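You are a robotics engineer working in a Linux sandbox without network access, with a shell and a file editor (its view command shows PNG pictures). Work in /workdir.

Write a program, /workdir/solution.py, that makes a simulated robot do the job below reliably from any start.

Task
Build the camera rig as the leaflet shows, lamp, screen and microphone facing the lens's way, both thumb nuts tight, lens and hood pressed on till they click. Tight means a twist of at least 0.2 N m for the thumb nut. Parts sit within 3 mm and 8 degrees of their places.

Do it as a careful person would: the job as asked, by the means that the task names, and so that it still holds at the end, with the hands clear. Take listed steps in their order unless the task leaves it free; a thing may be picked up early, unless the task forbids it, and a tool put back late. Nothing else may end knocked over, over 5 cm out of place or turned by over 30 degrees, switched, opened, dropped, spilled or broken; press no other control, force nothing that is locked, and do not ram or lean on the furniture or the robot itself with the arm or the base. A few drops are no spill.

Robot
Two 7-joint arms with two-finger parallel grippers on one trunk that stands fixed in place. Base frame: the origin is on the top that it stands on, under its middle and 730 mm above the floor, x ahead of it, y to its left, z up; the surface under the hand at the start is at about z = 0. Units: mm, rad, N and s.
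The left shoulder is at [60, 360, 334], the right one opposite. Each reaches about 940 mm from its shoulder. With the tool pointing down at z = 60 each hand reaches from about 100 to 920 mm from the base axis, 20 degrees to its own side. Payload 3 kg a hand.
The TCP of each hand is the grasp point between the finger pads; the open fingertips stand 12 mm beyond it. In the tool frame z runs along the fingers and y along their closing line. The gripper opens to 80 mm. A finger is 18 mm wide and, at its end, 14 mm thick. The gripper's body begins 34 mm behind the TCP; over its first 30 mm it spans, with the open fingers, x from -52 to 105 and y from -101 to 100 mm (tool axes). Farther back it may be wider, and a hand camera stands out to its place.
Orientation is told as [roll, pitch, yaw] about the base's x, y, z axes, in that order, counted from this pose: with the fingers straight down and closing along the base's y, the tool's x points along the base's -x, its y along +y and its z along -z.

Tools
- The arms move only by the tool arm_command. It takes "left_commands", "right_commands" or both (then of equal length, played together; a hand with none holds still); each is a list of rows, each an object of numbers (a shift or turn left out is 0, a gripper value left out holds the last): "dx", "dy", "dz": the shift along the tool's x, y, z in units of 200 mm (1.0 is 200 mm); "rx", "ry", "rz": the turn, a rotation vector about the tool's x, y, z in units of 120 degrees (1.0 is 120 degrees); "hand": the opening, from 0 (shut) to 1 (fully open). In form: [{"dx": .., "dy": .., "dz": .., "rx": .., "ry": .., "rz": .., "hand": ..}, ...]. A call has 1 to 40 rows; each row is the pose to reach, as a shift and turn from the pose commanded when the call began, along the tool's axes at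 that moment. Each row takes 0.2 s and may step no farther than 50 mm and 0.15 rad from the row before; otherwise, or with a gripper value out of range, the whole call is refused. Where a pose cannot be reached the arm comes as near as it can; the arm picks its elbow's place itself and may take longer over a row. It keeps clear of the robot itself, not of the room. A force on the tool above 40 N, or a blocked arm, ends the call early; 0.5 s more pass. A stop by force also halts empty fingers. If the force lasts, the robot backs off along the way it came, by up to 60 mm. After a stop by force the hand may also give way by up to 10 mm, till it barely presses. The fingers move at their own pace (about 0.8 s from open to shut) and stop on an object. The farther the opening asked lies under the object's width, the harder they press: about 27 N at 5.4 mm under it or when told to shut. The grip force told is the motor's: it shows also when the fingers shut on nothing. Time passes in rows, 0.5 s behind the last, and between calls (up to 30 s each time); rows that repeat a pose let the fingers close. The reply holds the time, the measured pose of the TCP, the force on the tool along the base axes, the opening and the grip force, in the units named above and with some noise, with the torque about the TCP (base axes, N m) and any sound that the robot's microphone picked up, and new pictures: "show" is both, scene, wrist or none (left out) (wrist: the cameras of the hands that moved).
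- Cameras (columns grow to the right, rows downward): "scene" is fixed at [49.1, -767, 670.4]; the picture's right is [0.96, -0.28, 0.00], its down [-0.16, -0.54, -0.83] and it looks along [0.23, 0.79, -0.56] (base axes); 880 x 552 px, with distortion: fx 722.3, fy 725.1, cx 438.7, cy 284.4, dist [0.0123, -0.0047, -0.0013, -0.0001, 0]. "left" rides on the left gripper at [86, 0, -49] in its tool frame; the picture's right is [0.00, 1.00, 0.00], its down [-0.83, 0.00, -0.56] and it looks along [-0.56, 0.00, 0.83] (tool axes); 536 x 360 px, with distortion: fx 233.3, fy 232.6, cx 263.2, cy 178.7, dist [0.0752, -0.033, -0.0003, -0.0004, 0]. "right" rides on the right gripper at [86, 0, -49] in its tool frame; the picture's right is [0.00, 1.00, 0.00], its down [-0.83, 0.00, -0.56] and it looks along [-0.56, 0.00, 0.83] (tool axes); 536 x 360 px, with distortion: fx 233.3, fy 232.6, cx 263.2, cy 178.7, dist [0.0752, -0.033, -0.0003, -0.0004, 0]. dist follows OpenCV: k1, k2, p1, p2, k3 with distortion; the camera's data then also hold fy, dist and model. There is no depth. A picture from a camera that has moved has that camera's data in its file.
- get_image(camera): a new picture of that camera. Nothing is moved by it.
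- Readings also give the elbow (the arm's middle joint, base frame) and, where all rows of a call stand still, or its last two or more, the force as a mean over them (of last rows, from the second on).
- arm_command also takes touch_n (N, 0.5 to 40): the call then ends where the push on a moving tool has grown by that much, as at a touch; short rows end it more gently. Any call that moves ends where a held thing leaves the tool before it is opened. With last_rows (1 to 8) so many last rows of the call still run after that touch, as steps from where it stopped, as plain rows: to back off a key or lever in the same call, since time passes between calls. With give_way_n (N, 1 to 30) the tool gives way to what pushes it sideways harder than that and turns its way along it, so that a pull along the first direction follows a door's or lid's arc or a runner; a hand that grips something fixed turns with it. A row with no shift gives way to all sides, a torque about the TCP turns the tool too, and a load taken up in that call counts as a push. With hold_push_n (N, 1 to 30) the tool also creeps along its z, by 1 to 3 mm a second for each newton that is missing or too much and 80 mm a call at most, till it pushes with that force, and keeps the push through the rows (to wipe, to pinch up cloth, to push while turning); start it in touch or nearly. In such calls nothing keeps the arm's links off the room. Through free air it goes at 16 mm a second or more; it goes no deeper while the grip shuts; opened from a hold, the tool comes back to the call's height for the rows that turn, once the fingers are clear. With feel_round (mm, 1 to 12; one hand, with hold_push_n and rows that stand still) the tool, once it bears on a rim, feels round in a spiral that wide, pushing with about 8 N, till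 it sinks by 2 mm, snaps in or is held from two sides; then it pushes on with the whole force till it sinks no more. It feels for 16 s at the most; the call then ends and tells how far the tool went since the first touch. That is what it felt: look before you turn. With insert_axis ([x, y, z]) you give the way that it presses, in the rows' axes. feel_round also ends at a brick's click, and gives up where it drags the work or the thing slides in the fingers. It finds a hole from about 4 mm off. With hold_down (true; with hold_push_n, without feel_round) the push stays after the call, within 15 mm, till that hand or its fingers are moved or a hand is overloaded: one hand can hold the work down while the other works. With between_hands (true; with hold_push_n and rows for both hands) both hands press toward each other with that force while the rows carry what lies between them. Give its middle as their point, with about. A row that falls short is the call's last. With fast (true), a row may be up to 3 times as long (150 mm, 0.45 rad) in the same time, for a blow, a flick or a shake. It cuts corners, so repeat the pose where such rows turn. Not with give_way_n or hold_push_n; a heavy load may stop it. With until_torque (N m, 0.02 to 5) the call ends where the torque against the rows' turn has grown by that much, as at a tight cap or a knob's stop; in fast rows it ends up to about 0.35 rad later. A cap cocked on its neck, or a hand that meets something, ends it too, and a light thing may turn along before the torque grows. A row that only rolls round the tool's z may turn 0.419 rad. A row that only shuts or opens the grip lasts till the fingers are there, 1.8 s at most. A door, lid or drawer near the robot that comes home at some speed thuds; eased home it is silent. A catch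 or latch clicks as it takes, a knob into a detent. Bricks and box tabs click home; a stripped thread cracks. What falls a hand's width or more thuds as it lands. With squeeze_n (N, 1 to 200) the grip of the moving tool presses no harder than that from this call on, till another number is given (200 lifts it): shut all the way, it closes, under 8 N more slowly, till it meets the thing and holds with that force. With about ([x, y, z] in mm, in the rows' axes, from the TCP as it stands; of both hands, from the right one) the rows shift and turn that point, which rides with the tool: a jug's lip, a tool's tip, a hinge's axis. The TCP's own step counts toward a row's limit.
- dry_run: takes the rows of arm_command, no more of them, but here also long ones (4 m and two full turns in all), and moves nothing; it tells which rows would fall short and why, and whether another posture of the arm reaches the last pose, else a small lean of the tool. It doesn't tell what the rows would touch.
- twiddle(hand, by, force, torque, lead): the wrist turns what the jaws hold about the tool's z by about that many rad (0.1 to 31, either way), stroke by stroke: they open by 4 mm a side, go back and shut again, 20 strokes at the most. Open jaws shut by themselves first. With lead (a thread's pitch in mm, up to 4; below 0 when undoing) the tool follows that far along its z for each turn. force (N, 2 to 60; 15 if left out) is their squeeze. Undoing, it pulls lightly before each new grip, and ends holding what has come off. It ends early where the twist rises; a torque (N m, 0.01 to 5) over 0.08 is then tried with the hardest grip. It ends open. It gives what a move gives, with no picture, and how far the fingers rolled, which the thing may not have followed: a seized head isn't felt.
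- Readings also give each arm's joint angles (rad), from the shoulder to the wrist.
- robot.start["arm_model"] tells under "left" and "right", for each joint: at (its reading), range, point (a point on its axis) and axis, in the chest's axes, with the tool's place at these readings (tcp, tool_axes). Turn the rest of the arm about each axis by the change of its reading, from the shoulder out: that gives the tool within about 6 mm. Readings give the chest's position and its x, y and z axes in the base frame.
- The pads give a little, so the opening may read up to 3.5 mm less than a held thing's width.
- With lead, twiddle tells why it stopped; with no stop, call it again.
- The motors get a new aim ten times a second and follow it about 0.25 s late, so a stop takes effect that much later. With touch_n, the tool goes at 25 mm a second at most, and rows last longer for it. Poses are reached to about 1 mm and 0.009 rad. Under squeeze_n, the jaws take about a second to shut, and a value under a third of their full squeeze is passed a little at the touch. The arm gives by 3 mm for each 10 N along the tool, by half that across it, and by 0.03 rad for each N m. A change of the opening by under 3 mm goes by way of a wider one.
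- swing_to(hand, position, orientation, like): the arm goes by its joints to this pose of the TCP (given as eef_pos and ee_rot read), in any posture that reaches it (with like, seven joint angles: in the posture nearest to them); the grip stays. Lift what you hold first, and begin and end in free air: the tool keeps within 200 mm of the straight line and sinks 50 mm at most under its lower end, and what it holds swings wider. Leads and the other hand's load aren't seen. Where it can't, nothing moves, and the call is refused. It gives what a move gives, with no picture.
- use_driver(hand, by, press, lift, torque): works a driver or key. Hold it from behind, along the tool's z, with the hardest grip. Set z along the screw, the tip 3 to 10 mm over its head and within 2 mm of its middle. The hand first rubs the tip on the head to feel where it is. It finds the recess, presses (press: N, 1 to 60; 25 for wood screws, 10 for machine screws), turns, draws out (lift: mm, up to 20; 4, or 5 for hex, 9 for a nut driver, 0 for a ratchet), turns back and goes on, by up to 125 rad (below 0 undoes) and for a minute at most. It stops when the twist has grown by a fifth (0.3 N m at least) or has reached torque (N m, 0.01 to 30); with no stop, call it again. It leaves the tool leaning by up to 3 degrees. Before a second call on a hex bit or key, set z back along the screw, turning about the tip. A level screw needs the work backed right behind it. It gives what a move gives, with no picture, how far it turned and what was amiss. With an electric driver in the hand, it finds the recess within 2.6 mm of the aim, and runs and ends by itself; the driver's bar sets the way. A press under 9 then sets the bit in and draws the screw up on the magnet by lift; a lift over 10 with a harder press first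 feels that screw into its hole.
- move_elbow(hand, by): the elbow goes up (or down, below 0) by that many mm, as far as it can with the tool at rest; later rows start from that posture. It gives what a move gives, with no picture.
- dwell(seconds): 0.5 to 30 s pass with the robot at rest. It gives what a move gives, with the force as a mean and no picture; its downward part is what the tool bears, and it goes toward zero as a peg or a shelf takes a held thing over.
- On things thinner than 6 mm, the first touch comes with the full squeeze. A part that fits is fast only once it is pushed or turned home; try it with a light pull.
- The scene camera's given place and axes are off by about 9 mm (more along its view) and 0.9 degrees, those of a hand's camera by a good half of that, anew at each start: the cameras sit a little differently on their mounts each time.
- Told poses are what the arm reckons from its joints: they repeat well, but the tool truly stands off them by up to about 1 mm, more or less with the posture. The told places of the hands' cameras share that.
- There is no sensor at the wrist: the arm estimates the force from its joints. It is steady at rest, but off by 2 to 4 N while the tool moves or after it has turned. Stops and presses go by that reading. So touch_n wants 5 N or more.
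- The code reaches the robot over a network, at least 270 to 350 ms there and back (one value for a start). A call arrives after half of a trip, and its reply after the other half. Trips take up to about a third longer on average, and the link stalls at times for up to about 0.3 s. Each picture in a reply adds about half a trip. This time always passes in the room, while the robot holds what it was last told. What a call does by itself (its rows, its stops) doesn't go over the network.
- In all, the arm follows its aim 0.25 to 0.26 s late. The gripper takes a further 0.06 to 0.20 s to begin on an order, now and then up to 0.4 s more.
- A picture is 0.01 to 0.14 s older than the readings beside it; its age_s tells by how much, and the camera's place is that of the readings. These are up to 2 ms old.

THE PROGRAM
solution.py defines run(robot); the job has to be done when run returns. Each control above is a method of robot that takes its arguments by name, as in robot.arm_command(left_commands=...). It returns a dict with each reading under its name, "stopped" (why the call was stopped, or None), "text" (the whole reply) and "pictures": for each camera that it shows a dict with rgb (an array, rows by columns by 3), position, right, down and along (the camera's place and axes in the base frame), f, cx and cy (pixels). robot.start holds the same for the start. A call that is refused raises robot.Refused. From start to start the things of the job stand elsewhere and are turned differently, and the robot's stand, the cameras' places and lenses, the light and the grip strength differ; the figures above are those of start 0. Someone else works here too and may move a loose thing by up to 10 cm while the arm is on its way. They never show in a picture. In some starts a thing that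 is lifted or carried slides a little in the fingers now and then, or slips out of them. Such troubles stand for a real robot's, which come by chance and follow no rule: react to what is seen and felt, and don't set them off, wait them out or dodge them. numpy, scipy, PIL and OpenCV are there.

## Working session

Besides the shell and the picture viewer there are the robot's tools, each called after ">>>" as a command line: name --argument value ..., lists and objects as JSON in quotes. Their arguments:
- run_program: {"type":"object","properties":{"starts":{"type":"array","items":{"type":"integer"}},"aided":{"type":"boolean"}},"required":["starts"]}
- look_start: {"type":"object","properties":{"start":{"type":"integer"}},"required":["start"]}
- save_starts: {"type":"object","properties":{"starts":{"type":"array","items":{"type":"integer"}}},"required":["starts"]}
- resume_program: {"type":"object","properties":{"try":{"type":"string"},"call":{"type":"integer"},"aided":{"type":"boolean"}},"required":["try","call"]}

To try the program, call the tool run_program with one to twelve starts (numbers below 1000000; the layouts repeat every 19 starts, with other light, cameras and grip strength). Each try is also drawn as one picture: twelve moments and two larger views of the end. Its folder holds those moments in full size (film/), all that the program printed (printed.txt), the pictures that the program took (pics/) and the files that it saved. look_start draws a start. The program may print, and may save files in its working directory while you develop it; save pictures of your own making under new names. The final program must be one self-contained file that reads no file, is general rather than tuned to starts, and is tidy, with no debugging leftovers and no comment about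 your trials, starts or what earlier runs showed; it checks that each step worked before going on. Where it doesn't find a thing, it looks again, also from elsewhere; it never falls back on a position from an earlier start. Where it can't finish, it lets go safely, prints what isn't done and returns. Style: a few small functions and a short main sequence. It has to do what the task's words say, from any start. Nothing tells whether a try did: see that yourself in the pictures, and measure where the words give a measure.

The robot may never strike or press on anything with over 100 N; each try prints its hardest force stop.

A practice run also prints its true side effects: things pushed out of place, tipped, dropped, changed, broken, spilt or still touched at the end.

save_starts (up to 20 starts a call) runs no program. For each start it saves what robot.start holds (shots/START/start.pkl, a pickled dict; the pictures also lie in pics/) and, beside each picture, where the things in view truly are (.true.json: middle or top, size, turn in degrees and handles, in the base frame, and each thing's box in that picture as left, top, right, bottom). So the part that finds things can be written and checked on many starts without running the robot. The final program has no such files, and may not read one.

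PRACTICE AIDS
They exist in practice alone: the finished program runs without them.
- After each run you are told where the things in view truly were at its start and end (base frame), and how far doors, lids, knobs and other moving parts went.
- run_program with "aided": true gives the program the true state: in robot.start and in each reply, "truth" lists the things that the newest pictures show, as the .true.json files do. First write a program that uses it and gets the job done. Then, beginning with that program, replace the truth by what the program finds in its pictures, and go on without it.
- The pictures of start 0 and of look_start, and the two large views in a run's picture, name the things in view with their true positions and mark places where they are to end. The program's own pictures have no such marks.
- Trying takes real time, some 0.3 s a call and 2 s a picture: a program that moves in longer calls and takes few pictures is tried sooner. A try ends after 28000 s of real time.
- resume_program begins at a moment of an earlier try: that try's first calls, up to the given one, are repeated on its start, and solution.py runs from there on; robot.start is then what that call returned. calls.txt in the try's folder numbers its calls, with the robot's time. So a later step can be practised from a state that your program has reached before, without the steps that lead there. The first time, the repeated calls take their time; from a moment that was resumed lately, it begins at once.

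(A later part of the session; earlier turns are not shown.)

```bash
cd /workdir/dev; cat c_arm.py d_motion.py
```

```text
from a_geometry import *
# ---------------------------------------------------------------- the arm's shape and kinematics


def balls(xs, ys, zs, radius):
    centres = grid(np.atleast_1d(xs), np.atleast_1d(ys), np.atleast_1d(zs))
    return np.c_[centres, np.full(len(centres), radius)]


def carried(spheres, pose):
    return np.c_[apply(pose, spheres[:, :3]), spheres[:, 3]]


HAND_BALLS = np.vstack([
    balls((-10, 10), span(-94, 94, 10), -42, 8.5), balls(0, span(-84, 84, 14), (-56, -74), 20),
    balls(0, span(-82, 82, 16), -96, 24), balls(0, 0, (-95, -110), 36), balls(0, 0, (-135, -165), 50),
    balls(0, (-50, -72, -92), -118, 14), balls(45, 45, -135, 32),
    balls(-41, (-7, 7), (-53, -63, -73), 13.5), balls(92, 0, -63, 22),
    *[balls(x, 0, -92 + 0.44 * (x - 30), 8) for x in span(30, 80, 8)]])
# A rough cover with the berth that the robot keeps between its hand and itself.
WIDE_HAND = np.vstack([balls(0, span(-82, 82, 41), -62, 42), balls(0, (-24, 24), -6, 32), balls((-38, 92), 0, -63, 36), balls(12, 12, -135, 62)])
FINGER_BALLS = np.vstack([
    balls((-6, 0, 6), (3.5, 10.5), (8.5, 3, -3), 3.7), balls((-5, 0, 5), 13, -10, 5),
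    balls((-5, 5), 16, -17, 6.5), balls((-4, 4), 19, (-25, -32), 8)])


def hand_balls(opening):
    """Spheres (x, y, z, radius) that cover the gripper, in the tool frame."""
    finger = FINGER_BALLS + [0, opening / 2, 0, 0]
    return np.vstack([HAND_BALLS, finger, finger * [1, -1, 1, 1]])


class Chain:
    """Forward and inverse kinematics of one arm, for many postures at once."""

    def __init__(self, start, side):
        model = start['arm_model'][side]
        chest = frame(start['chest position'], np.array(start['chest axes']).T)
        self.at, self.limits = np.array(model['at']), np.array(model['range'])
        self.points = apply(chest, np.array(model['point']))
        self.axes = unit(np.array(model['axis']) @ chest[:3, :3].T)
        self.tool = chest @ frame(model['tcp'], Rotation.from_matrix(np.array(model['tool_axes']).T).as_matrix())
        self.cross = np.array([np.cross(np.eye(3), axis) for axis in self.axes])

    def forward(self, q):
        """Tool poses, joint places and joint axes."""
        R, t, places, axes = np.eye(3)[None].repeat(len(q), 0), np.zeros((len(q), 3)), [], []
        for point, axis, K, angle in zip(self.points, self.axes, self.cross, (q - self.at).T[..., None, None]):
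            places.append(R @ point + t)
            axes.append(R @ axis)
            R = R @ (np.eye(3) + np.sin(angle) * K + (1 - np.cos(angle)) * (K @ K))
            t = places[-1] - R @ point
        T = np.eye(4)[None].repeat(len(q), 0)
        T[:, :3, :3], T[:, :3, 3] = R, t
        return T @ self.tool, np.stack(places, 1), np.stack(axes, 1)

    def slack(self, q):
        return np.minimum(q - self.limits[:, 0], self.limits[:, 1] - q).min(-1)

    def solve(self, goals, q, rounds=12, relax=0.0):
        """Postures near q for the goals, and whether they reach; relax draws them off the joint limits."""
        middle, half = self.limits.mean(1), np.ptp(self.limits, axis=1) / 2
        for left in range(rounds, -1, -1):
            T, places, axes = self.forward(q)
            twist = Rotation.from_matrix(goals[..., :3, :3] @ T[:, :3, :3].transpose(0, 2, 1)).as_rotvec()
            error = np.c_[(goals[..., :3, 3] - T[:, :3, 3]) / 300, twist]
            if not left:
                return q, np.linalg.norm(error, axis=1) < 0.003
            Jt = np.concatenate([np.cross(axes, T[:, None, :3, 3] - places) / 300, axes], 2)
            J = Jt.transpose(0, 2, 1)
            u = (q - middle) / half
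            pull = -relax * (left > 3) * (u ** 7 + [0, 0, 0.4, 0, 0.1, 0, 0] * u)
            rest = error[..., None] - J @ pull[..., None]
            step = (Jt @ np.linalg.solve(J @ Jt + 1e-3 * np.eye(6), rest))[..., 0] + pull
            step /= np.maximum(1, np.abs(step).max(1) / 0.5)[:, None]
            q = np.clip(q + step, self.limits[:, 0] + 0.03, self.limits[:, 1] - 0.03)

    def seeds(self, goals):
        """Elbow-up postures that face the goals: three elbow leans and two wrist turns for each."""
        out = goals[:, :3, 3] - 150 * goals[:, :3, 2] - self.points[0]
        bearing, sign = np.arctan2(out[:, 1], out[:, 0]), self.axes[0, 2]
        yaw = np.arctan2(-goals[:, 0, 1], goals[:, 1, 1])
        roll = (sign * (bearing - yaw) + 0.785 + np.pi) % (2 * np.pi) - np.pi - 0.785
        rolls = (np.clip(roll, -3.4, 1.8), np.clip(roll - 2 * np.pi * np.sign(roll + 0.785), -3.4, 1.8))
        one = np.ones(len(goals))
        return np.stack([np.stack([sign * bearing - lean, -0.2 * one, lean * one, 2.3 * one, 0 * one, one, r], 1)
                         for lean in (0, -0.8, 0.8) for r in rolls], 1)

    def link_balls(self, q):
        """Tool poses and spheres that cover the shoulder, upper arm, forearm and wrist."""
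        T, P, A = self.forward(q)
        along = unit(P[:, 5] - P[:, 3])
        down = T[:, :3, 2]
        wrist = P[:, 6] - 107 * down
        spheres = [(P[:, 1] + s * A[:, 1], 66) for s in (-74, 0, 74)]
        spheres += [(P[:, 1] + s * (P[:, 2] - P[:, 1]), 68) for s in (0.3, 0.55, 0.8)]
        spheres += [(P[:, 3] + s * A[:, 3], 66) for s in (-55, 0, 55)]
        spheres += [(P[:, 5] - s * np.sign((along * A[:, 4]).sum(1))[:, None] * A[:, 4], 66) for s in (300, 235, 170)]
        spheres += [(P[:, 5] - s * along + t * A[:, 5], 60) for s in (0, 85) for t in (-65, 0, 65)]
        spheres += [(wrist, 56), (wrist - 40 * down, 52)]
        return T, np.stack([np.c_[c, np.full(len(q), r)] for c, r in spheres], 1)

    def trunk_balls(self):
        x, y, _ = self.points[0]
        return np.vstack([balls(x, y, (25, 70), 80), balls(x, y, (120, 160, 200), 66), balls(x, y, 260, 90), balls((x - 90, x - 45), (y - 40, y + 40), 25, 66)])
from c_arm import *
# ---------------------------------------------------------------- obstacles and moving

CAMERA_MOUNT = frame((86, 0, -49), Rotation.from_matrix(np.array([[0, 1, 0], [-0.8274, 0, -0.5617], [-0.5617, 0, 0.8274]]).T).as_matrix())
FAR = 30.0


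class Mount:
    """Where a hand camera sits in its tool's frame."""
    local = seat = CAMERA_MOUNT


class Obstacles:
    """Surface points of things, flat bounds (normal, offset) and spheres of the robot."""

    def __init__(self, points, bounds, spheres):
        self.tree, self.bounds, self.spheres = cKDTree(points, leafsize=32, balanced_tree=False), bounds, spheres

    def room(self, centres, radii):
        """Least gap (FAR at most) between each set of spheres and the things and bounds."""
        gaps = (centres @ self.bounds[:, :3].T - self.bounds[:, 3]).min(-1) - radii
        for pick in (radii < 10, (radii >= 10) & (radii < 40), radii >= 40):
            if pick.any():
                found = self.tree.query(centres[:, pick], distance_upper_bound=radii[pick].max() + FAR)[0]
                gaps[:, pick] = np.minimum(gaps[:, pick], found - radii[pick])
        return np.minimum(gaps.min(1), FAR)

    def hand_room(self, poses, shape):
        return self.room(apply(poses, shape[:, :3]), shape[:, 3])

    def arm_rooms(self, chain, q, shape):
        """Gaps of the hand and of the links from the things, and of the arm from the rest of the robot, with some extra berth."""
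        T, links = chain.link_balls(q)
        gaps = [self.hand_room(T, shape), self.room(links[:, 3:, :3], links[0, 3:, 3]) - 12]
        rough = np.concatenate([links, np.c_[apply(T, WIDE_HAND[:, :3]), np.tile(WIDE_HAND[:, 3:], (len(q), 1, 1))]], 1)
        for own, others, berth in ((rough[:, 3:], self.spheres[None], 22), (rough[:, 12:], chain.trunk_balls()[None], 8), (rough[:, 12:], links[:, :4], -20)):
            apart = np.linalg.norm(own[:, :, None, :3] - others[:, None, :, :3], axis=-1) - own[:, :, None, 3] - others[:, None, :, 3]
            gaps.append(apart.min((1, 2)) - berth)
        return np.stack(gaps, 1)

    def arm_room(self, chain, q, shape):
        return self.arm_rooms(chain, q, shape).min(1)


def between(A, B, step, degrees):
    """Poses along the straight way from A (left out) to B."""
    v = gap(A, B)
    n = int(np.ceil(max(np.linalg.norm(v[:3]) / step, np.linalg.norm(v[3:]) / degrees, 1e-6)))
    return [A @ nudge(v * i / n) for i in range(1, n + 1)]


def find_path(chain, start, goal, clear):
    """Postures that lead from start to goal by straight joint moves, all passing clear(); None if there are none."""
    def free(a, b):
        steps = span(0, 1, 0.03 / max(np.abs(b - a).max(), 0.03))
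        return all(clear(a + s[:, None] * (b - a)).all() for s in (steps[::4], steps))

    def shortened(way):
        k = next(k for k in range(len(way) - 1, 0, -1) if k == 1 or free(way[0], way[k]))
        return [way[k]] + (shortened(way[k:]) if k + 1 < len(way) else [])

    if free(start, goal):
        return [goal]
    trees = [[start]], [[goal]]
    for k in range(500):
        near, far = trees[k % 2], trees[1 - k % 2]
        way, rise = (near[0], 70 * (1 + k // 2) * Z) if k < 8 else (near[RNG.integers(len(near))], RNG.normal(50 * Z, 60))
        q = chain.solve(moved(chain.forward(way[-1][None])[0], rise), way[-1][None], 6)[0][0]
        if k >= 8 and k % 4 > 1:
            q = np.clip(q + 0.3 * (far[RNG.integers(len(far))][-1] - q) + RNG.normal(0, 0.2, 7), *(chain.limits + [0.1, -0.1]).T)
        if chain.slack(q) > 0.05 and clear(q[None])[0] and free(way[-1], q):
            near.append(way + [q])
            for other in sorted(far, key=lambda other: np.abs(other[-1] - q).max() - chain.forward(other[-1][None])[0][0, 2, 3] / 200)[:3]:
                if free(q, other[-1]):
                    return shortened((near[-1] + other[::-1])[::1 - 2 * (k % 2)])
    return None


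class Arm:
    """One arm with its gripper and camera."""

    def __init__(self, robot, side):
        self.robot, self.side, self.chain = robot, side, Chain(robot.start, side)
        self.mount, self.outward = Mount(), 1 if side == 'left' else -1
        self.held, self.hold, self.grip, self.load = None, None, None, np.zeros((0, 4))
        self.way_back, self.shunned, self.short = [], [], False
        self.read(robot.start)
        self.aim = self.pose

    def read(self, reply):
        self.reply = reply
        value = lambda name: np.array(reply[f'{self.side}_{name}'], float)
        self.pose = frame(value('eef_pos'), Rotation.from_euler('xyz', value('ee_rot')).as_matrix()) @ TOOL_DOWN
        self.q, self.force, self.torque = value('joint angles'), value('force'), value('wrist_torque')
        self.opening = float(value('opening'))
        return reply

    def is_empty(self):
        """Whether the fingers have shut on nothing, since what they held has slipped out."""
        return self.opening < 0.3 * self.hold.width

    def shape(self):
        return np.vstack([hand_balls(self.opening), self.load])

    def spheres(self, snug=False):
        """Cover of the whole arm: wide for the other one to avoid, or snug to mask it in pictures."""
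        hand = hand_balls(self.opening) + [0, 0, 0, 1.5] if snug else np.vstack([WIDE_HAND, self.load[::10] + [0, 0, 0, 10]])
        return np.vstack([self.chain.trunk_balls(), self.chain.link_balls(self.q[None])[1][0], carried(hand, self.pose)])

    def follow(self, poses, opening=None, **options):
        """Plays the poses as rows of one call."""
        rows = []
        for T in poses:
            v = gap(self.aim, T) / [200, 200, 200, 120, 120, 120]
            rows.append(dict(zip(('dx', 'dy', 'dz', 'rx', 'ry', 'rz'), v.tolist())))
            if opening is not None:
                rows[-1]['hand'] = float(np.clip(opening / 80, 0, 1))
        reply = self.read(self.robot.arm_command(**{self.side + '_commands': rows}, **options))
        self.short = 'out of reach' in reply['text']
        log('SHORT') if self.short else None  # dev
        self.aim = self.pose if reply['stopped'] or self.short else poses[-1]
        return reply

    def move(self, *goals, step=30, **options):
        """Goes straight from goal to goal."""
        poses = [pose for a, b in zip((self.aim, *goals), goals) for pose in between(a, b, step, 7)]
        for i in range(0, len(poses), 36):
            reply = self.follow(poses[i:i + 36], **options)
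            if reply['stopped'] or self.short:
                break
        return reply

    def gets_to(self, *goals, **options):
        """Whether a move gets there. A touch counts when it is felt twice, since the force reading jumps as the joints start."""
        stopped = self.move(*goals, **options)['stopped']
        if stopped and 'touch_n' in options:
            stopped = self.move(goals[-1], **options)['stopped']
        return not stopped and np.abs(gap(self.pose, goals[-1])).max() < 4

    def reach(self, *goals, **options):
        if not self.gets_to(*goals, **options):
            raise Trouble(f'the {self.side} hand cannot get to its place')

    def roll(self, angle, step, **options):
        """Turns the tool about its z by so many rad."""
        return self.follow([self.aim @ turn(Z, np.degrees(a)) for a in span(0, angle, step)[1:]] or [self.aim], **options)

    def ease_to(self, goal):
        """A small correction, which stops at a touch."""
        if np.abs(gap(self.aim, goal)).max() > 30:
            raise Trouble(f'the {self.side} hand is far from its place')
        self.reach(goal, step=4, touch_n=9)

    def back_out(self):
        way, self.way_back = self.way_back, []
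        if way and not self.gets_to(*way, step=20) and self.short:
            for goal in way:
                self.swing(self.chain.solve(goal[None], self.q[None], 12, 0.1)[0][0])

    def twiddle(self, **options):
        reply = self.read(self.robot.twiddle(hand=self.side, **options))
        self.aim = self.pose
        return reply

    def set_opening(self, opening):
        return self.follow([self.aim], opening)

    def swing(self, end):
        """Makes a straight joint move, in pieces so short that the arm has no cause to take a way of its own, as it would to keep a load level."""
        start, shares = self.q, span(0, 1, 0.1)[:, None]
        T = self.chain.forward(start + shares * (end - start))[0]
        chord = T[0] + shares[..., None] * (T[-1] - T[0])
        tipped = np.linalg.norm(unit(chord[:, 2, :3]) - T[:, 2, :3], axis=1).max() if self.held else 0
        if tipped > 0.07 or np.linalg.norm(T - chord, axis=1)[:, 3].max() > 120 or T[:, 2, 3].min() < chord[:, 2, 3].min() - 30:
            self.swing((start + end) / 2)
            return self.swing(end)
        angles = Rotation.from_matrix((T[-1] @ TOOL_DOWN)[:3, :3]).as_euler('xyz')
        try:
            stopped = self.read(self.robot.swing_to(hand=self.side, position=T[-1, :3, 3].tolist(), orientation=angles.tolist(), like=end.tolist()))['stopped']
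            self.aim = self.pose if stopped else T[-1]
        except self.robot.Refused:
            stopped = self.move(*T[1:])['stopped']
        elbows = self.chain.forward(np.array([self.q, end]))[1][:, 3]
        if stopped or np.abs(gap(self.pose, T[-1])).max() > 4 or np.linalg.norm(elbows[0] - elbows[1]) > 60:
            raise Trouble(f'the {self.side} arm does not get through')

    def postures(self, goals, obstacles, shape, margin):
        """For each goal the best clear posture and its cost (infinite where there is none)."""
        seeds = np.concatenate([self.chain.seeds(goals), np.tile(self.q, (len(goals), 1, 1))], 1)
        q, ok = self.chain.solve(np.repeat(goals, seeds.shape[1], 0), seeds.reshape(-1, 7), 18, 0.5)
        slack, room = self.chain.slack(q), np.full(len(q), -np.inf)
        ok &= slack > 0.06
        if ok.any():
            room[ok] = obstacles.arm_room(self.chain, q[ok], shape)
        cost = 0.25 * np.abs(q - self.q).max(1) + 3 * np.maximum(0, 0.5 - slack) + 0.3 * np.abs(q[:, 2]) + np.maximum(0, 0.9 - q[:, 3])
        cost = np.where(room > margin, cost + np.maximum(0, 6 - room) / 10, np.inf).reshape(len(goals), -1)
        best = cost.argmin(1)
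        return q.reshape(len(goals), -1, 7)[np.arange(len(goals)), best], cost.min(1)

    def travel(self, q, obstacles):
        """Goes to a posture on a clear way; False if there is none."""
        shape = self.shape()
        if obstacles.hand_room(self.pose[None], shape)[0] < -1:
            self.move(self.aim @ shift(z=-45), step=5, touch_n=15)
        ends = np.array([self.q, q])
        tight = obstacles.arm_rooms(self.chain, ends, shape) - 1.5

        def clear(margin):
            least = lambda qs: np.minimum(margin, (tight + 3 * margin * np.abs(qs[:, None] - ends).max(2)[..., None]).min(1))
            return lambda qs: (obstacles.arm_rooms(self.chain, qs, shape) > least(qs)).all(1)

        path = find_path(self.chain, self.q, q, clear(14)) or find_path(self.chain, self.q, q, clear(6))
        for waypoint in path or ():
            self.swing(waypoint)
        return path is not None
```

```bash
cd /workdir/dev; cat e_vision.py f_parts.py
```

```text
from b_shapes import *
from d_motion import *
# ---------------------------------------------------------------- fitting shapes to pictures

ROUND = ('side grip', 'thumb nut', 'lens', 'hood', 'windscreen')
LYING_FREE = np.array([20, 20, 0, 0, 0, 20.0])
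MOSTLY_HUE = np.eye(3) - 0.2


class Thing:
    """A shape at a pose; with a parent (a thing or an arm) it rides on that."""

    def __init__(self, name, shape, local, parent=None):
        self.name, self.shape, self.local, self.parent = name, shape, local, parent

    @property
    def pose(self):
        return self.local if self.parent is None else self.parent.pose @ self.local

    def lineage(self):
        return [self] + (self.parent.lineage() if isinstance(self.parent, Thing) else [])

    @property
    def centre(self):
        return apply(self.pose, self.shape.centre)

    def points(self):
        return apply(self.pose, self.shape.points)

    def cast(self, origin, rays):
        t, colour, normal = self.shape.cast(apply(inv(self.pose), origin), rays @ self.pose[:3, :3])
        return t, colour, normal @ self.pose[:3, :3].T


class View:
    """A picture of a hand camera, with its colours scaled so that the table is 1."""

    def __init__(self, picture, arm, hidden=np.zeros((0, 4))):
        self.mount, self.tool, self.opening, self.local = arm.mount, arm.pose, arm.opening, np.eye(4)
        self.focal, self.middle = np.array([picture['f'], picture['fy']]), np.array([picture['cx'], picture['cy']])
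        self.k1, self.k2, self.p1, self.p2 = picture['dist'][:4]
        rgb = picture['rgb'].astype(np.float32)
        self.size = np.array(rgb.shape[1::-1])
        self.mask = self.outline_mask(hidden)
        self.image = rgb / table_colour(rgb, self.mask)
        tone = tones(cv2.GaussianBlur(self.image, (0, 0), 0.7))
        slant, calm = edge_slant(tone)
        self.tones, self.slant, self.bare = (a.astype(np.float16) for a in (tone, slant, calm * likeness(tone, tones(COLOURS[0]))))
        self.plain = (calm > 0.4) & (tone[..., 0] > -1.1) & (np.hypot(tone[..., 1], tone[..., 2]) < 0.14)

    @property
    def camera(self):
        return self.tool @ self.mount.local @ self.local

    def pixels(self, c):
        """Pixels of points given in the camera's frame."""
        depth = np.maximum(c[..., 2], 5)
        x, y = np.clip(c[..., 0] / depth, -1.3, 1.3), np.clip(c[..., 1] / depth, -1.0, 1.0)
        r = x * x + y * y
        gain = 1 + r * (self.k1 + self.k2 * r) + 2 * (self.p1 * y + self.p2 * x)
        return np.stack([x * gain + self.p2 * r, y * gain + self.p1 * r], -1) * self.focal + self.middle

    def project(self, points):
        return self.pixels(apply(inv(self.camera), points))

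    def rays(self, pixels):
        """Rays (camera's frame, depth 1) through pixels."""
        rays = np.c_[(pixels - self.middle) / self.focal, np.ones(len(pixels))]
        for _ in range(5):
            rays[:, :2] += (pixels - self.pixels(100 * rays)) / self.focal
        return rays

    def outline_mask(self, hidden):
        """Which pixels are free of the fingers and of the hidden spheres."""
        mask = np.ones(self.size[::-1], np.uint8)
        for points in finger_hulls(self.opening):
            cv2.fillConvexPoly(mask, cv2.convexHull(self.pixels(apply(inv(self.mount.local), points)).astype(np.int32)), 0)
        for centre, radius in zip(apply(inv(self.camera), hidden[:, :3]), hidden[:, 3]):
            rim = centre + radius * unit(grid(*[(-1, -0.4, 0.4, 1)] * 3))
            if rim[:, 2].min() > 5:
                cv2.fillConvexPoly(mask, cv2.convexHull(self.pixels(rim).astype(np.int32)), 0)
        mask[:3], mask[-3:], mask[:, :3], mask[:, -3:] = 0, 0, 0, 0
        return mask > 0

    def may_show(self, thing):
        return self.mask[self.index(self.project(apply(thing.pose, thing.shape.points[::23])))].any()

    def index(self, pixels):
        u = np.clip(np.rint(pixels).astype(int), 0, self.size - 1)
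        return u[..., 1], u[..., 0]

    def sample(self, pixels):
        u = pixels.astype(np.float32)
        return cv2.remap(self.image, u[..., 0], u[..., 1], cv2.INTER_LINEAR, borderMode=cv2.BORDER_REPLICATE)


def finger_hulls(opening):
    pad = grid((-10, 10), (-1, 15.5), (-7, 13))
    shank = np.vstack([grid((-10, 10), (8, 18), (-5,)), grid((-11.5, 11.5), (15, 27.5), (-30,))])
    root = grid((-12, 12), (0, 28), (-27, -40))
    return [(p + [0, opening / 2, 0]) * [1, side, 1] for p in (pad, shank, root) for side in (1, -1)]


def table_colour(rgb, mask):
    """The usual colour of the smooth, grey, bright part of a picture."""
    soft = cv2.GaussianBlur(rgb, (0, 0), 2)
    grey = soft.mean(2)
    rough = cv2.dilate(grey, np.ones((9, 9))) - cv2.erode(grey, np.ones((9, 9)))
    plain = mask & (rough < 0.08 * grey) & (np.ptp(soft, axis=2) < 0.3 * grey)
    plain = plain if plain.sum() > 500 else mask
    return np.median(soft[plain & (grey >= np.percentile(grey[plain], 35))], 0)


def tones(rgb):
    """Brightness and two hues on a log scale."""
    return np.log(np.maximum(rgb, 0) + 0.05) @ np.array([[1 / 3, 1, 0], [1 / 3, -1, -1], [1 / 3, 0, 1]], np.float32)


def likeness(seen, expected):
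    """From 0 to 1, how well tones agree; light and gloss may pale or deepen a hue."""
    size = np.hypot(expected[..., 1], expected[..., 2]) + 1e-6
    d = seen - expected
    along = (d[..., 1] * expected[..., 1] + d[..., 2] * expected[..., 2]) / size
    across = np.maximum(d[..., 1] ** 2 + d[..., 2] ** 2 - along ** 2, 0)
    return np.exp(-0.5 * ((d[..., 0] / 0.4) ** 2 + (along / (0.055 + 0.42 * size)) ** 2 + across / (0.055 + 0.15 * size) ** 2))


def edge_slant(image):
    """For each pixel the doubled angle of the edges near it, as long as they are clear, and how calm it is there."""
    gx, gy = (ndimage.gaussian_filter(image, (0.9, 0.9, 0), order=order) for order in ((0, 1, 0), (1, 0, 0)))
    xx, xy, yy = (cv2.GaussianBlur((a * b).sum(2), (0, 0), 1.0) for a, b in ((gx, gx), (gx, gy), (gy, gy)))
    total = xx + yy + 0.035 ** 2
    return np.stack([yy - xx, -2 * xy], -1) / total[..., None], 0.035 ** 2 / total


def trace(things, origin, rays):
    """Distance (in ray lengths), colour and normal of what the rays meet first; the table if nothing else."""
    t = np.where(rays[:, 2] < -1e-6, (origin[2] + 1) / np.maximum(-rays[:, 2], 1e-6), 1e3)
    colour, normal, ways = np.zeros(len(rays), int), np.tile(Z, (len(rays), 1)), unit(rays)
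    for thing in things:
        near = np.flatnonzero(np.linalg.norm(np.cross(ways, thing.centre - origin), axis=1) < thing.shape.radius + 1)
        if len(near):
            hit = thing.cast(origin, rays[near])
            first = hit[0] < t[near]
            for old, new in zip((t, colour, normal), hit):
                old[near[first]] = new[first]
    return t, colour, normal


def shaded(colour, normal):
    return COLOURS[colour] * (0.54 + 0.46 * np.maximum(normal[..., 2:], -0.5))


def facing_edges(edges, eye):
    """Where a shape's edges appear from eye (both in its frame), their tangents, whether they face it, and whether as an outline."""
    core, tangent, a, b, radius, side = np.split(edges, (3, 6, 9, 12, 13), 1)
    sight = unit(eye - core)
    towards = (a * sight).sum(-1), (b * sight).sum(-1)
    across, middle = unit(np.cross(tangent, sight)), unit(a + b)
    across *= np.where(side != 0, side, np.sign((across * middle).sum(-1, keepdims=True)))
    square = np.cross(tangent, np.cross(eye - core, tangent))
    lean = np.minimum(radius / np.linalg.norm(square, axis=-1, keepdims=True), 1)
    across = lean * unit(square) + np.sqrt(1 - lean ** 2) * across
    outline = (np.minimum(*towards) < 0.05) | (side[:, 0] != 0)
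    shown = ((np.maximum(*towards) > 0) | (side[:, 0] != 0)) & (np.abs((tangent * sight).sum(-1)) < 0.97)
    return core + radius * np.where(outline[..., None], across, middle), tangent, shown, outline


class Match:
    """Where a picture shows the edges of a thing, looked for within reach pixels of where its pose puts them."""

    def __init__(self, view, thing, scene, reach, most=400):
        self.view, self.thing = view, thing
        eye = view.camera[:3, 3]
        points, tangent, shown, outline = facing_edges(thing.shape.edges, apply(inv(thing.pose), eye))
        world, tangent = apply(thing.pose, points), tangent @ thing.pose[:3, :3].T
        keep = np.flatnonzero(shown & view.mask[view.index(view.project(world))])
        keep = keep[np.unique(np.linspace(0, len(keep) - 1, min(most, len(keep))).astype(int))]
        rays = world[keep] - eye
        distance = np.linalg.norm(rays, axis=1)
        pixel, soft = distance / view.focal[0], (thing.shape.edges[keep, 12] * (thing.shape.edges[keep, 13] == 0))
        aside = unit(np.cross(tangent[keep], rays))
        t, colour, normal = trace(scene, eye, np.vstack([rays + aside * (np.sign(k) * 0.45 * soft + k * pixel)[:, None] for k in (0, 0.9, -0.9, 2.4, -2.4)]))
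        t, colour, look = t.reshape(5, -1), colour.reshape(5, -1), shaded(colour, normal).reshape(5, -1, 3)
        distinct = (colour[1] != colour[2]) | (np.linalg.norm(np.subtract(*normal.reshape(5, -1, 3)[1:3]), axis=1) > 0.5)
        good = distinct & ((1 - t[0]) * distance < 1 + 3 * soft) & ((1 - t[1:3].min(0)) * distance < 12)
        self.blur = np.hypot(0.5, (0.12 + np.where(outline[keep], 0.05, 0.4) * soft) / pixel)[good]
        self.index = keep[good]
        self.points, self.step, self.unsure = points[self.index], (look[1] - look[2])[good], np.isin(colour[1:3, good], UNSURE).any(0)
        narrow = (colour[1:3] != colour[3:]).any(0)[good]
        self.expected = np.clip(np.linalg.norm(self.step, axis=1) / 0.3, 0.3, 1) * np.where(narrow, 0.2, 1)
        self.pixels = view.project(world[self.index])
        along = unit(view.project(world[self.index] + 0.2 * tangent[self.index]) - self.pixels)
        self.normals = along[:, ::-1] * [-1, 1]
        self.normals *= np.sign(((view.project((world[keep] + 0.2 * aside)[good]) - self.pixels) * self.normals).sum(1))[:, None]
        self.offsets, self.weights = self.search(along, reach) if good.any() else np.zeros((2, 0))
        self.targets = (self.pixels * self.normals).sum(1) + self.offsets

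    def search(self, along, reach):
        s = np.arange(-2 * int(reach) - 6, 2 * int(reach) + 7) / 2
        line = self.pixels[:, None] + s[:, None] * self.normals[:, None]
        profile = sum(self.view.sample(line + k * along[:, None]) for k in (-1, 0, 1)) / 3
        slope = 2 * ndimage.gaussian_filter1d(profile, 1.3, axis=1, order=1)
        strength = np.linalg.norm(slope, axis=2)
        agree = (unit(slope @ MOSTLY_HUE) * unit(self.step @ MOSTLY_HUE)[:, None]).sum(2)
        sure = (~self.unsure * np.clip(np.linalg.norm(self.step, axis=1) / 0.12, 0, 1))[:, None]
        clarity = strength ** 2 / (strength ** 2 + 0.04 ** 2) * (1 - sure * (1 - np.clip(agree + 0.2, 0, 1)))
        peak = (strength >= np.roll(strength, 1, 1)) & (strength > np.roll(strength, -1, 1)) & (np.abs(s) <= reach)
        k = (peak * clarity * strength ** 0.3 * np.exp(-(s / reach) ** 2)).argmax(1).clip(1, len(s) - 2)
        n, self.peaks = np.arange(len(k)), peak * clarity * (self.expected * 0.5 / self.blur)[:, None]
        before, at, after = strength[n, k - 1], strength[n, k], strength[n, k + 1]
        fine = np.clip((before - after) / np.minimum(2 * (before - 2 * at + after), -1e-9), -0.5, 0.5)
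        return s[k] + fine / 2, clarity[n, k] * peak[n, k] * self.expected

    def linear(self):
        """The points, how far (pixels) each is from its edge, and the change of that for a shift of the point."""
        camera, world = self.view.camera, apply(self.thing.pose, self.points)
        c = apply(inv(camera), world)
        level = (self.view.pixels(c + np.vstack([0 * X, 0.01 * np.eye(3)])[:, None]) * self.normals).sum(2)
        return world, self.targets - level[0], (level[1:] - level[0]).T / 0.01 @ camera[:3, :3].T

    def support(self):
        """How much of the expected edge is there, and how much is expected."""
        return (self.weights * np.exp(-0.5 * (self.linear()[1] / (0.5 + self.blur)) ** 2)).sum(), self.expected.sum()

    def agreement(self, pivot, steps, width):
        """For each of many small steps about a pivot, how much edge lies within about width pixels of the points."""
        world, _, gradient = self.linear()
        bump = np.exp(-0.5 * (np.arange(-8 * width, 8 * width + 1) / (2 * width)) ** 2)
        field = np.minimum(ndimage.convolve1d(self.peaks, bump, axis=1, mode='constant'), self.peaks.max(1, keepdims=True))
        at = np.rint(2 * twist_rows(world, gradient, pivot) @ steps.T).astype(int) + field.shape[1] // 2
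        return np.take_along_axis(field, at.clip(0, field.shape[1] - 1), 1).sum(0)


def twist_rows(world, gradient, pivot):
    R = pivot[:3, :3]
    return np.c_[gradient @ R, np.radians(np.cross(world - pivot[:3, 3], gradient) @ R)]


class Leeway:
    """How far (mm and degrees, about a pivot in its own frame) a thing, camera mount or view may stray from an anchor."""

    def __init__(self, item, spread, pivot=np.eye(4), anchor=None):
        self.item, self.spread, self.pivot = item, np.array(spread) + 1e-6, pivot
        self.anchor = item.local if anchor is None else anchor

    def strayed(self):
        return gap(self.anchor @ self.pivot, self.item.local @ self.pivot)

    def step(self, v):
        self.item.local = self.item.local @ self.pivot @ nudge(v) @ inv(self.pivot)


def on_table(thing, spread=LYING_FREE):
    spins = thing.name in ROUND and abs(thing.pose[2, 2]) > 0.99
    return Leeway(thing, np.multiply(spread, [1, 1, 1, 1, 1, not spins]), inv(thing.pose) @ frame(thing.centre))


def adjust(matches, leeways, scale, rounds=3):
    """Uses the leeways to make the matched edges fall into place. Returns the spreads that remain."""
    column = {leeway.item: 6 * i for i, leeway in enumerate(leeways)}
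    spread = np.concatenate([leeway.spread for leeway in leeways])
    for _ in range(rounds):
        H, b = np.diag(spread ** -2.0), -np.concatenate([leeway.strayed() for leeway in leeways]) / spread ** 2
        for match in matches:
            world, miss, gradient = match.linear()
            weight = match.weights / (1 + miss ** 2 / (scale ** 2 + match.blur ** 2)) ** 2 / match.blur ** 2 / (1 + match.weights.sum() / 25)
            things, cameras = ([k for k in keys if k in column] for keys in (match.thing.lineage(), (match.view.mount, match.view)))
            J = np.hstack([twist_rows(world, gradient, k.pose @ leeways[column[k] // 6].pivot) for k in things]
                          + [-twist_rows(world, gradient, match.view.camera) for _ in cameras])
            at = np.concatenate([column[k] + np.arange(6) for k in things + cameras])
            H[np.ix_(at, at)] += J.T @ (J * weight[:, None])
            b[at] += J.T @ (miss * weight)
        covariance = np.linalg.inv(H)
        for leeway, step in zip(leeways, (covariance @ b).reshape(-1, 6)):
            leeway.step(step)
    return np.sqrt(np.diag(covariance)).reshape(-1, 6)


def matches_of(things, views, others, reach, most):
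    scene = things + [other for other in others if other not in things]
    matches = [Match(view, thing, scene, reach, most) for thing in things for view in views if view.may_show(thing)]
    return [match for match in matches if len(match.index)]


def hunt(leeway, things, views, others, spread, reach=26):
    """Tries steps of about spread all round, and takes the one that puts most edges of the things onto edges of the views."""
    matches, best = matches_of(things, views, others, reach, 250), np.zeros(6)
    for share, width in ((1, 2), (0.25, 1)) if matches else ():
        steps = best + share * np.array(spread) * RNG.normal(size=(2500, 6)) * span(0, 1, 1 / 2499)[:, None] ** 0.2
        score = sum(match.agreement(leeway.item.pose @ leeway.pivot, steps, width) for match in matches)
        best = steps[np.argmax(score * (1 - 0.012 * ((steps / (np.array(spread) + 1e-6)) ** 2).sum(1)))]
    leeway.step(best)


def fit(leeways, views, others, reaches=(5, 3, 2), most=400, unseen=0):
    """Draws things onto their edges in the views. Returns for each the share of its edges that is then borne out, or unseen if none show."""
    things = [leeway.item for leeway in leeways if isinstance(leeway.item, Thing)]
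    for reach in reaches:
        matches = matches_of(things, views, others, reach, most)
        adjust(matches, leeways, 0.4 * reach)
    sums = np.array([sum((np.array(m.support()) for m in matches if m.thing is thing), np.zeros(2)) for thing in things])
    return (sums[:, 0] + 5 * unseen) / (sums[:, 1] + 5)
from e_vision import *
# ---------------------------------------------------------------- the parts: origin under the middle, front towards -y

FORWARD = turn(X, 90)


def peg(x, y, z, colour, at=(0, 0)):
    sides = (at[0] - x, at[0] + x), (at[1] - y, at[1] + y)
    return block(*sides, (z[0], z[1] - 1.5), colour, 0), block(*sides, (z[1] - 1.5, z[1]), colour, 0, 1)


def chamfered(x, y, height, colour):
    return block(x, y, (3.6, height), colour, 0.3), block(x, y, (-3.6, 0), colour, 0, 1.8).placed(turn(X, 180))


def disc(radius, z, colour, at=np.eye(4)):
    return cylinder(radius, (z - 0.1, z + 0.05), colour, 0, at)


def patch(x, y, z, colour):
    return block(x, y, (z - 0.1, z + 0.05), colour, 0)


SHAPES = {
    'baseplate': Shape(
        block(100, 60, (0, 14), 'slate', 1.5), *peg(17.5, 5.7, (14, 22), 'steel', (0, -25)),
        *[cylinder(4, (14, 119), 'steel', 0.8, shift(x, -25)) for x in (-76, 76)],
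        *[block((-79.8, -10.2), y, (14, 26), 'black', 0) for y in ((15.2, 19.6), (52.4, 56.8))],
        *[block(x, (19.6, 52.4), (14, 26), 'black', 0) for x in ((-79.8, -75.4), (-14.6, -10.2))],
        block((46, 64), (29, 47), (14, 125), 'steel', 1), *peg(6, 4.5, (125, 137), 'steel', (55, 38))),
    'power bank': Shape(*chamfered(30.2, 16, 40, 'beige')),
    'release plate': Shape(block(35, 20, (0, 12), 'red', 1), block(15.8, 4.8, (12, 21), 'steel', 0.5)),
    'camera': Shape(
        block(55, 23, (0, 64.3), 'black', 3), block(18, 20.7, (64.3, 78.3), 'black', 0, 4.8),
        cylinder(24.5, (23, 30), 'steel', 0, shift(z=33.2) @ FORWARD), disc(19.1, 30, 'black', shift(z=33.2) @ FORWARD),
        patch((-49.25, -30.75), 15.25, 64.3, 'hole'), patch((38.7, 41.3), 12.3, 64.3, 'hole'),
        *[patch(x, 14.7, 64.3, 'blue') for x in ((35.8, 38.3), (41.7, 44.2))]),
    'memory card': Shape(block(1.1, 12, (0, 32), 'blue', 0.2), step=2),
    'battery': Shape(block(9, 15, (0, 42), 'green', 1)),
    'side grip': Shape(cylinder(13.9, (0, 91), 'brown', 0), disc(4.25, 91, 'hole')),
    'bridge bar': Shape(block(92, 18, (0, 8), 'steel', 0.5), *[disc(4.5, 8, 'hole', shift(x)) for x in (-76, 76)],
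                        *peg(6, 4.5, (8, 20), 'black', (-24, 0)), *peg(4.5, 6, (8, 20), 'blue', (34, 0))),
    'thumb nut': Shape(cylinder(13.5, (4, 14), 'gold', 0), cylinder(7.5, (0, 4), 'gold', 0), disc(4.1, 14, 'hole')),
    'lens': Shape(cylinder(18.7, (0, 7), 'steel', 0), cylinder(24, (7, 44), 'black', 0), cylinder(24.1, (38, 40.5), 'blue', 0),
                  cylinder(21, (44, 52.2), 'black', 0.5), disc(17, 52.2, 'glass')),
    'hood': Shape(cylinder(25.3, (0, 8), 'black', 0), cylinder(26.8, (8, 22), 'black', 0), disc(23.2, 22, 'open')),
    'shock mount': Shape(block(10, 12, (0, 22), 'blue', 2), *peg(4.5, 6, (22, 34), 'black')),
    'lamp': Shape(block(28, 11, (0, 52), 'white', 1), block(22, (-11.05, -10.9), (8, 48), 'leds', 0),
                  *[block(x, (-17.3, -11), (0, 40), 'white') for x in ((-28, -23), (23, 28))]),
    'microphone': Shape(
        block(8.6, 8.8, (0, 18), 'black', 0.5), cylinder(9.5, (-35, 13), 'steel', 1, shift(z=25.5) @ FORWARD),
        cylinder(8.2, (13, 43), 'steel', 1.5, shift(z=25.5) @ FORWARD),
        *[cylinder(8.3, (y, y + 1.4), 'vents', 0, shift(z=25.5) @ FORWARD) for y in span(18, 38.8, 4.2)], step=2),
    'filter': Shape(block(25, 1.5, (0, 58), 'amber', 0.2)),
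    'windscreen': Shape(cylinder(14.8, (0, 39), 'red', 9), cylinder(14.7, (0, 16), 'red', 0)),
    'monitor': Shape(block(42, 10, (0, 62), 'black', 2), block(38.5, (-10.05, -9.9), (14, 58), 'screen', 0),
                     block(26, (9.9, 10.05), (26.8, 53.2), 'vents', 0)),
}
HOLDERS = {'memory card': block(15, 20, (-5, 11), 'wood', 0.5), 'filter': block(32, 15, (-5, 12), 'wood', 0.5)}
ONE_WAY = ('baseplate', 'camera', 'bridge bar', 'lamp', 'microphone', 'monitor')
LOOKALIKES = {'shock mount': (0, 90), **dict.fromkeys(ONE_WAY, (0, 180))}
SPINS = np.array([turn(Z, yaw) for yaw in range(0, 360, 15)])


def symmetries(name):
    return SPINS[::1 if name in ROUND else 24 if name in ONE_WAY else 12]


def lie_alike(name, pose, other):
    return ((pose @ symmetries(name))[:, 2, :3] @ other[2, :3]).max() > 0.98


@functools.lru_cache
def rests(name):
    """The poses in which a part can rest on the table over the origin, upright first."""
    points, found = SHAPES[name].points, [np.eye(4)]
    for axis in (X, Y):
        poses = np.array([turn(axis, angle) for angle in range(360)]) @ shift(*-points.mean(0))
        heights = -(poses[:, 2, :3] @ points.T).min(1) - poses[:, 2, 3]
        for k in np.flatnonzero(heights == ndimage.minimum_filter1d(heights, 19, mode='wrap')):
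            if not any(lie_alike(name, poses[k], rest) for rest in found):
                found.append(moved(poses[k], heights[k] * Z))
    return found


def has_fallen(name, pose):
    return pose[2, 2] < 0.98 and apply(pose, SHAPES[name].points)[:, 2].min() < 20


def rest_of(part):
    """The number of the rest that a part is in."""
    return next((k for k, rest in enumerate(rests(part.name)) if has_fallen(part.name, part.pose) and lie_alike(part.name, part.pose, rest)), 0)
```

```bash
cd /workdir/dev; cat g_survey.py h_find.py
```

```text
from e_vision import *
# ---------------------------------------------------------------- calibrating the hand cameras


def match_features(views):
    """Pairs of rays to the same spot: the two views' numbers and the two rays (cameras' frames)."""
    sift = cv2.SIFT_create(900, contrastThreshold=0.02, enable_precise_upscale=True)
    found = []
    for view in views:
        grey = np.clip(150 * view.image.mean(2), 0, 255).astype(np.uint8)
        spots, marks = sift.detectAndCompute(grey, cv2.erode(view.mask.astype(np.uint8), np.ones((11, 11))))
        found.append((view.rays(np.array([s.pt for s in spots]).reshape(-1, 2)), marks))
    rows = [np.r_[i, j, found[i][0][a.queryIdx], found[j][0][a.trainIdx]]
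            for i, j in itertools.combinations(range(len(views)), 2)
            if np.linalg.norm(views[i].camera[:3, 3] - views[j].camera[:3, 3]) > 60 and min(len(found[i][0]), len(found[j][0])) > 2
            for a, b in cv2.BFMatcher().knnMatch(found[i][1], found[j][1], k=2) if a.distance < 0.72 * b.distance]
    rows = np.array(rows)
    return rows[:, 0].astype(int), rows[:, 1].astype(int), rows[:, 2:5], rows[:, 5:]


def calibrate(arms, views):
    """Sets the camera mounts so that rays to the same spots meet. Returns those spots."""
    i, j, first, second = match_features(views)

    def rays(x):
        for arm, v in zip(arms, x.reshape(-1, 6)):
            arm.mount.local = CAMERA_MOUNT @ nudge(v)
        T = np.array([view.camera for view in views])
        return T[i, :3, 3], T[j, :3, 3], unit((T[i, :3, :3] @ first[..., None])[..., 0]), unit((T[j, :3, :3] @ second[..., None])[..., 0])

    def misses(x):
        p, q, a, b = rays(x)
        apart = (np.cross(a, b) * (p - q)).sum(1) / np.hypot(*np.linalg.norm(np.cross([a, b], p - q), axis=2))
        return np.r_[apart * views[0].focal[0], 0.2 * x / np.tile([5, 5, 5, 0.5, 0.5, 0.5], len(arms))]

    x = np.zeros(6 * len(arms))
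    for scale in (3, 1, 0.4):
        x = least_squares(misses, x, loss='cauchy', f_scale=scale, x_scale=np.tile([5, 5, 5, 0.5, 0.5, 0.5], len(arms))).x
    good = np.abs(misses(x)[:len(i)]) < 0.7
    p, q, a, b = rays(x)
    normal = np.cross(a, b)
    depth = (np.cross(q - p, b) * normal).sum(1) / (normal ** 2).sum(1)
    return (p + depth[:, None] * a)[good & (depth > 50) & (np.linalg.norm(normal, axis=1) > 0.14)]


LEAFLET = Shape(block((0, 1), 210, (0, 297), 'white', 0), step=6)
CHEEKS = np.array([(148 * up + (1 - up) * back, side, 257 * up) for back, side, up in grid(span(0, 195, 6), (-210, 210), span(0, 1, 0.025))])


def find_leaflets(spots, views):
    """The leaflets, largest patch of print first: sheets that lean back by 30 degrees."""
    spots, found = spots[(spots[:, 2] > 20) & (spots[:, 2] < 260) & (spots[:, 0] > 300)], []
    while len(spots) > 25 and len(found) < 2:
        best = np.zeros(len(spots), bool)
        for yaw in span(-25, 25, 0.5):
            lean = turn(Z, yaw) @ turn(Y, 30)
            local = spots @ lean[:3, :3]
            depth = np.argmax(np.convolve(np.bincount(np.clip(local[:, 0], 0, 900).astype(int)), np.ones(5), 'same')) + 0.5
            flat = np.abs(local[:, 0] - depth) < 3
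            side = np.sort(local[flat, 1])
            runs = np.split(side, np.flatnonzero(np.diff(side) > 70) + 1)
            run = max(runs, key=len)
            if len(run) > best.sum():
                left, right = run[-1] + 14, run[0] - 14
                middle = (left + right) / 2 if left - right > 380 else left - 210 if abs(left) < abs(right) else right + 210
                best, pose = flat & np.isin(local[:, 1], run), turn(Z, yaw) @ shift(depth / np.cos(np.radians(30)), middle) @ turn(Y, 30)
        if best.sum() < 25:
            break
        found.append(Thing('leaflet', LEAFLET, pose))
        hunt(on_table(found[-1]), found[-1:], views, found, (0, 30, 0, 0, 0, 0), 50)
        fit([on_table(found[-1], (1, 20, 0, 0, 0, 1))], views, found, (4, 2))
        spots = spots[np.abs(apply(inv(pose), spots)[:, 1]) > 240]
    return found
from f_parts import *
# ---------------------------------------------------------------- finding the parts

CELL = 4.0


def some(rows, count):
    return rows[RNG.permutation(len(rows))[:count]]


def upper_skin(shape, pose):
    return shape.skin[(shape.skin[:, 6] != UNSURE[1]) & (shape.skin[:, 3:6] @ pose[2, :3] > -0.3)]


def unexplained(view, things):
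    """Which pixels of a view show none of the things."""
    mask = view.mask.astype(np.uint8)
    for thing in things:
        for solid in thing.shape.solids:
            c = apply(inv(view.camera) @ thing.pose, solid.hull)
            if c[:, 2].min() > 5:
                cv2.fillConvexPoly(mask, cv2.convexHull(np.rint(view.pixels(c)).astype(np.int32)), 0)
    return mask > 0


class Cells:
    """The space over a stretch of the table, as columns of small cubes."""

    def __init__(self, low, high):
        self.ground = grid(*[np.arange(a, b, CELL) for a, b in zip(low[:2], high)], (0,))
        self.heights = np.arange(low[2], high[2], CELL)
        self.size = np.array([len(np.arange(a, b, CELL)) for a, b in zip(low, high)])

    def seen_in(self, view):
        """Batches of the columns that a view shows, with the pixels of their cubes."""
        near = np.flatnonzero(view.mask[view.index(view.project(self.ground[:, None] + np.outer(self.heights[::8], Z)))].any(1))
        for columns in np.array_split(near, 1 + len(near) // 1500):
            yield columns, view.index(view.project(self.ground[columns, None] + np.outer(self.heights, Z)))


class Votes(Cells):
    """For each cube the share (0 to 255) of the views that show each colour there."""

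    def __init__(self, views, known, low, high):
        super().__init__((*low, 0), (*high, 95))
        self.count = np.zeros((len(self.ground), len(self.heights)), np.uint8)
        total = np.zeros((*self.count.shape, len(COLOURS)), np.uint16)
        for view in views:
            mask, tone = unexplained(view, known), view.tones.astype(np.float32)
            looks = np.stack([((likeness(tone, tones(0.85 * colour)) if k else view.bare) * mask * 255).astype(np.uint8) for k, colour in enumerate(COLOURS)], -1)
            for columns, at in self.seen_in(view):
                total[columns] += looks[at]
                self.count[columns] += mask[at]
        self.planes = np.empty(total.shape[::-1], np.uint8)
        for k, plane in enumerate(self.planes):
            plane[:] = (total[..., k] / (self.count + np.float32(0.5))).T

    def poses(self, shape, rest, yaws, others, most=900):
        """The poses that the votes favour: the shape's colours within it, the bare table round it."""
        low = lambda rows: rows[rows[:, 2] < self.heights[-1]]
        skin = upper_skin(shape, rest)
        skin = some(low(np.c_[apply(rest, skin[:, :3] - 1.5 * skin[:, 3:6]), skin[:, 6]]), 50)
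        edges = apply(rest, shape.main_edges[shape.main_edges[:, 13] == 0, :3])
        edges = some(low(edges[edges[:, 2] > 3]), 40)
        ways, outline = shape.solids[0].ring(16, 6), apply(rest, shape.points)
        rim = outline[(outline @ ways.T).argmax(0)] + 9 * ways
        rim[:, 2] = outline[:, 2].mean()
        samples = np.vstack([skin, np.c_[np.vstack([edges, rim]), np.zeros(len(edges) + len(rim))]])
        weights = np.concatenate([np.full(len(rows), weight / len(rows), np.float32) for rows, weight in ((skin, 1), (edges, -1), (rim, 0.5))])
        middle = int(np.clip(apply(rest, shape.centre)[2] / CELL, 1, 4))
        busy = ((self.planes[0, middle] < 150) & (self.count[:, middle] > 0)).reshape(self.size[:2])
        columns = np.flatnonzero(ndimage.binary_dilation(busy, iterations=3) | ~busy.any())
        for other in others:
            columns = columns[other.shape.depth(apply(inv(other.pose), self.ground[columns] + 8 * Z)) > 5]
        strides = np.array([self.size[1], 1, self.size[0] * self.size[1]])
        turns = np.array([turn(Z, yaw) for yaw in yaws])
        offsets = np.rint(apply(turns, samples[:, :3]) / CELL).astype(int) @ strides + samples[:, 3].astype(int) * self.size.prod()
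        score = lambda rows: np.array([weights @ self.planes.take(row[:, None] + columns, mode='clip') for row in rows])
        columns = np.sort(columns[np.argsort(-score(offsets[::4]).max(0))[:1500]])
        scores = score(offsets)
        k, column = np.unravel_index(np.argsort(-np.ravel(scores))[:most], (len(yaws), len(columns)))
        return moved(np.array([turn(Z, yaw) @ rest for yaw in yaws])[k], self.ground[columns[column]])


def pose_scores(shape, poses, views, masks):
    """How well edges and colours bear out the shape at each pose."""
    edges, skin = some(shape.main_edges, 70), some(upper_skin(shape, poses[0]), 50)
    expected = tones(shaded(skin[:, 6].astype(int), skin[:, 3:6] @ poses[0, :3, :3].T))
    sums = np.zeros((4, len(poses)))
    for view, mask in zip(views, masks):
        near = np.flatnonzero(view.mask[view.index(view.project(apply(poses, shape.centre[None])[:, 0]))])
        T, seen = inv(view.camera) @ poses[near], np.where(mask, 1, 0.25) * view.mask
        eye = inv(T)[:, None, :3, 3]
        points, tangent, shown, _ = facing_edges(edges, eye)
        pixels = view.pixels(apply(T, points))
        way, at = unit(view.pixels(apply(T, points + tangent)) - pixels), view.index(pixels)
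        slant = view.slant[at]
        agree = slant[..., 0] * (way[..., 0] ** 2 - way[..., 1] ** 2) + 2 * slant[..., 1] * way[..., 0] * way[..., 1]
        sums[:2, near] += [(agree * shown * mask[at]).sum(1), (shown * seen[at]).sum(1)]
        at, shown = view.index(view.pixels(apply(T, skin[:, :3]))), (unit(eye - skin[:, :3]) * skin[:, 3:6]).sum(-1) > 0.15
        like = likeness(view.tones[at], expected) - 0.5 * view.bare[at] * (skin[:, 6] != UNSURE[0])
        sums[2:, near] += [(like * shown * mask[at]).sum(1), (shown * seen[at]).sum(1)]
    return sums[0] / (sums[1] + 10) + 0.6 * sums[2] / (sums[3] + 8)


def colour_match(thing, views, others):
    """How well each colour of a thing is borne out where the views should show it."""
    skin = thing.shape.skin[thing.shape.skin[:, 6] != UNSURE[1]]
    skin = np.vstack([skin[skin[:, 6] == c][::1 + (skin[:, 6] == c).sum() // 120] for c in np.unique(skin[:, 6])])
    world, normals, colours = apply(thing.pose, skin[:, :3]), skin[:, 3:6] @ thing.pose[:3, :3].T, skin[:, 6].astype(int)
    total, count = np.zeros((2, len(COLOURS)))
    for view in views:
        eye, at = view.camera[:3, 3], view.index(view.project(world))
        t, first, _ = trace([thing, *others], eye, world - eye)
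        shown = view.mask[at] & (t > 0.995) & (first == colours) & ((unit(eye - world) * normals).sum(1) > 0.2)
        total += np.bincount(colours, shown * likeness(view.tones[at], tones(shaded(colours, normals))), len(total))
        count += np.bincount(colours, shown, len(total))
    weight = np.minimum(count, 60) ** 0.5
    return (weight * total / (count + 1e-6)).sum() / (weight.sum() + 1e-6)


def showing(views, thing, most=7):
    """The nearest views that have the thing in them."""
    return sorted((v for v in views if v.mask[v.index(v.project(thing.centre))]), key=lambda v: np.linalg.norm(v.camera[:3, 3] - thing.centre))[:most]


def settle(thing, views, others, reaches=(5, 3, 2), most=120, yaws=None):
    """Fits a roughly placed thing, also turned in ways that look alike, and returns how well it is then borne out."""
    views, others, tried = showing(views, thing), [other for other in others if other is not thing], []
    pivot, lookalikes = (thing.centre, (0, 180)) if thing.pose[2, 2] < 0.98 else (thing.pose[:3, 3], LOOKALIKES.get(thing.name, (0,)))
    for thing.local in [swivelled(thing.pose, pivot, yaw) for yaw in yaws or lookalikes]:
        support = fit([on_table(thing)], views, others, reaches, most)[0]
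        tried.append((support + 0.6 * colour_match(thing, views, others), thing.local))
    belief, thing.local = max(tried, key=lambda t: t[0])
    return belief


def find(name, shape, rest, votes, views, others):
    """The likeliest place of a shape that lies as rest puts it: how well it is borne out, and the thing."""
    yaws = [0] if abs(rest[2, 2]) > 0.99 and name in ROUND else span(0, 360, np.clip(250 / shape.radius, 3, 12))[1:]
    poses = votes.poses(shape, rest, yaws, others)
    scores = pose_scores(shape, poses, views, [unexplained(view, others) for view in views])
    best, top = (0.0, None), scores.max()
    for _ in range(7):
        k = scores.argmax()
        if scores[k] < 0.7 * top or best[0] > 1:
            break
        thing = Thing(name, shape, poses[k])
        best = max(best, (settle(thing, views, others), thing), key=lambda b: b[0])
        scores[np.linalg.norm(poses[:, :3, 3] - poses[k, :3, 3], axis=1) < 6] = -1
    return best


def find_clutter(views, known, low, high):
    """Points of whatever else stands on the table: cells that hardly any view shows as plain ground."""
    cells = Cells((*low, 6), (*high, 130))
    busy, plain = np.zeros((2, len(cells.ground), len(cells.heights)), np.uint8)
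    for view in views:
        mask = unexplained(view, known)
        signs = ndimage.binary_erosion(mask, iterations=4) & ~view.plain, mask & view.plain
        for columns, at in cells.seen_in(view):
            busy[columns] += signs[0][at]
            plain[columns] += signs[1][at]
    solid = (busy >= 3 + 4 * plain).reshape(cells.size)
    labels, _ = ndimage.label(solid, np.ones((3, 3, 3)))
    solid &= np.isin(np.arange(labels.max() + 1), labels[..., :4])[labels] & (np.bincount(labels.ravel()) > 40)[labels]
    columns, levels = np.nonzero((solid & ~ndimage.binary_erosion(solid)).reshape(busy.shape))
    return cells.ground[columns] + np.outer(cells.heights[levels], Z)
```

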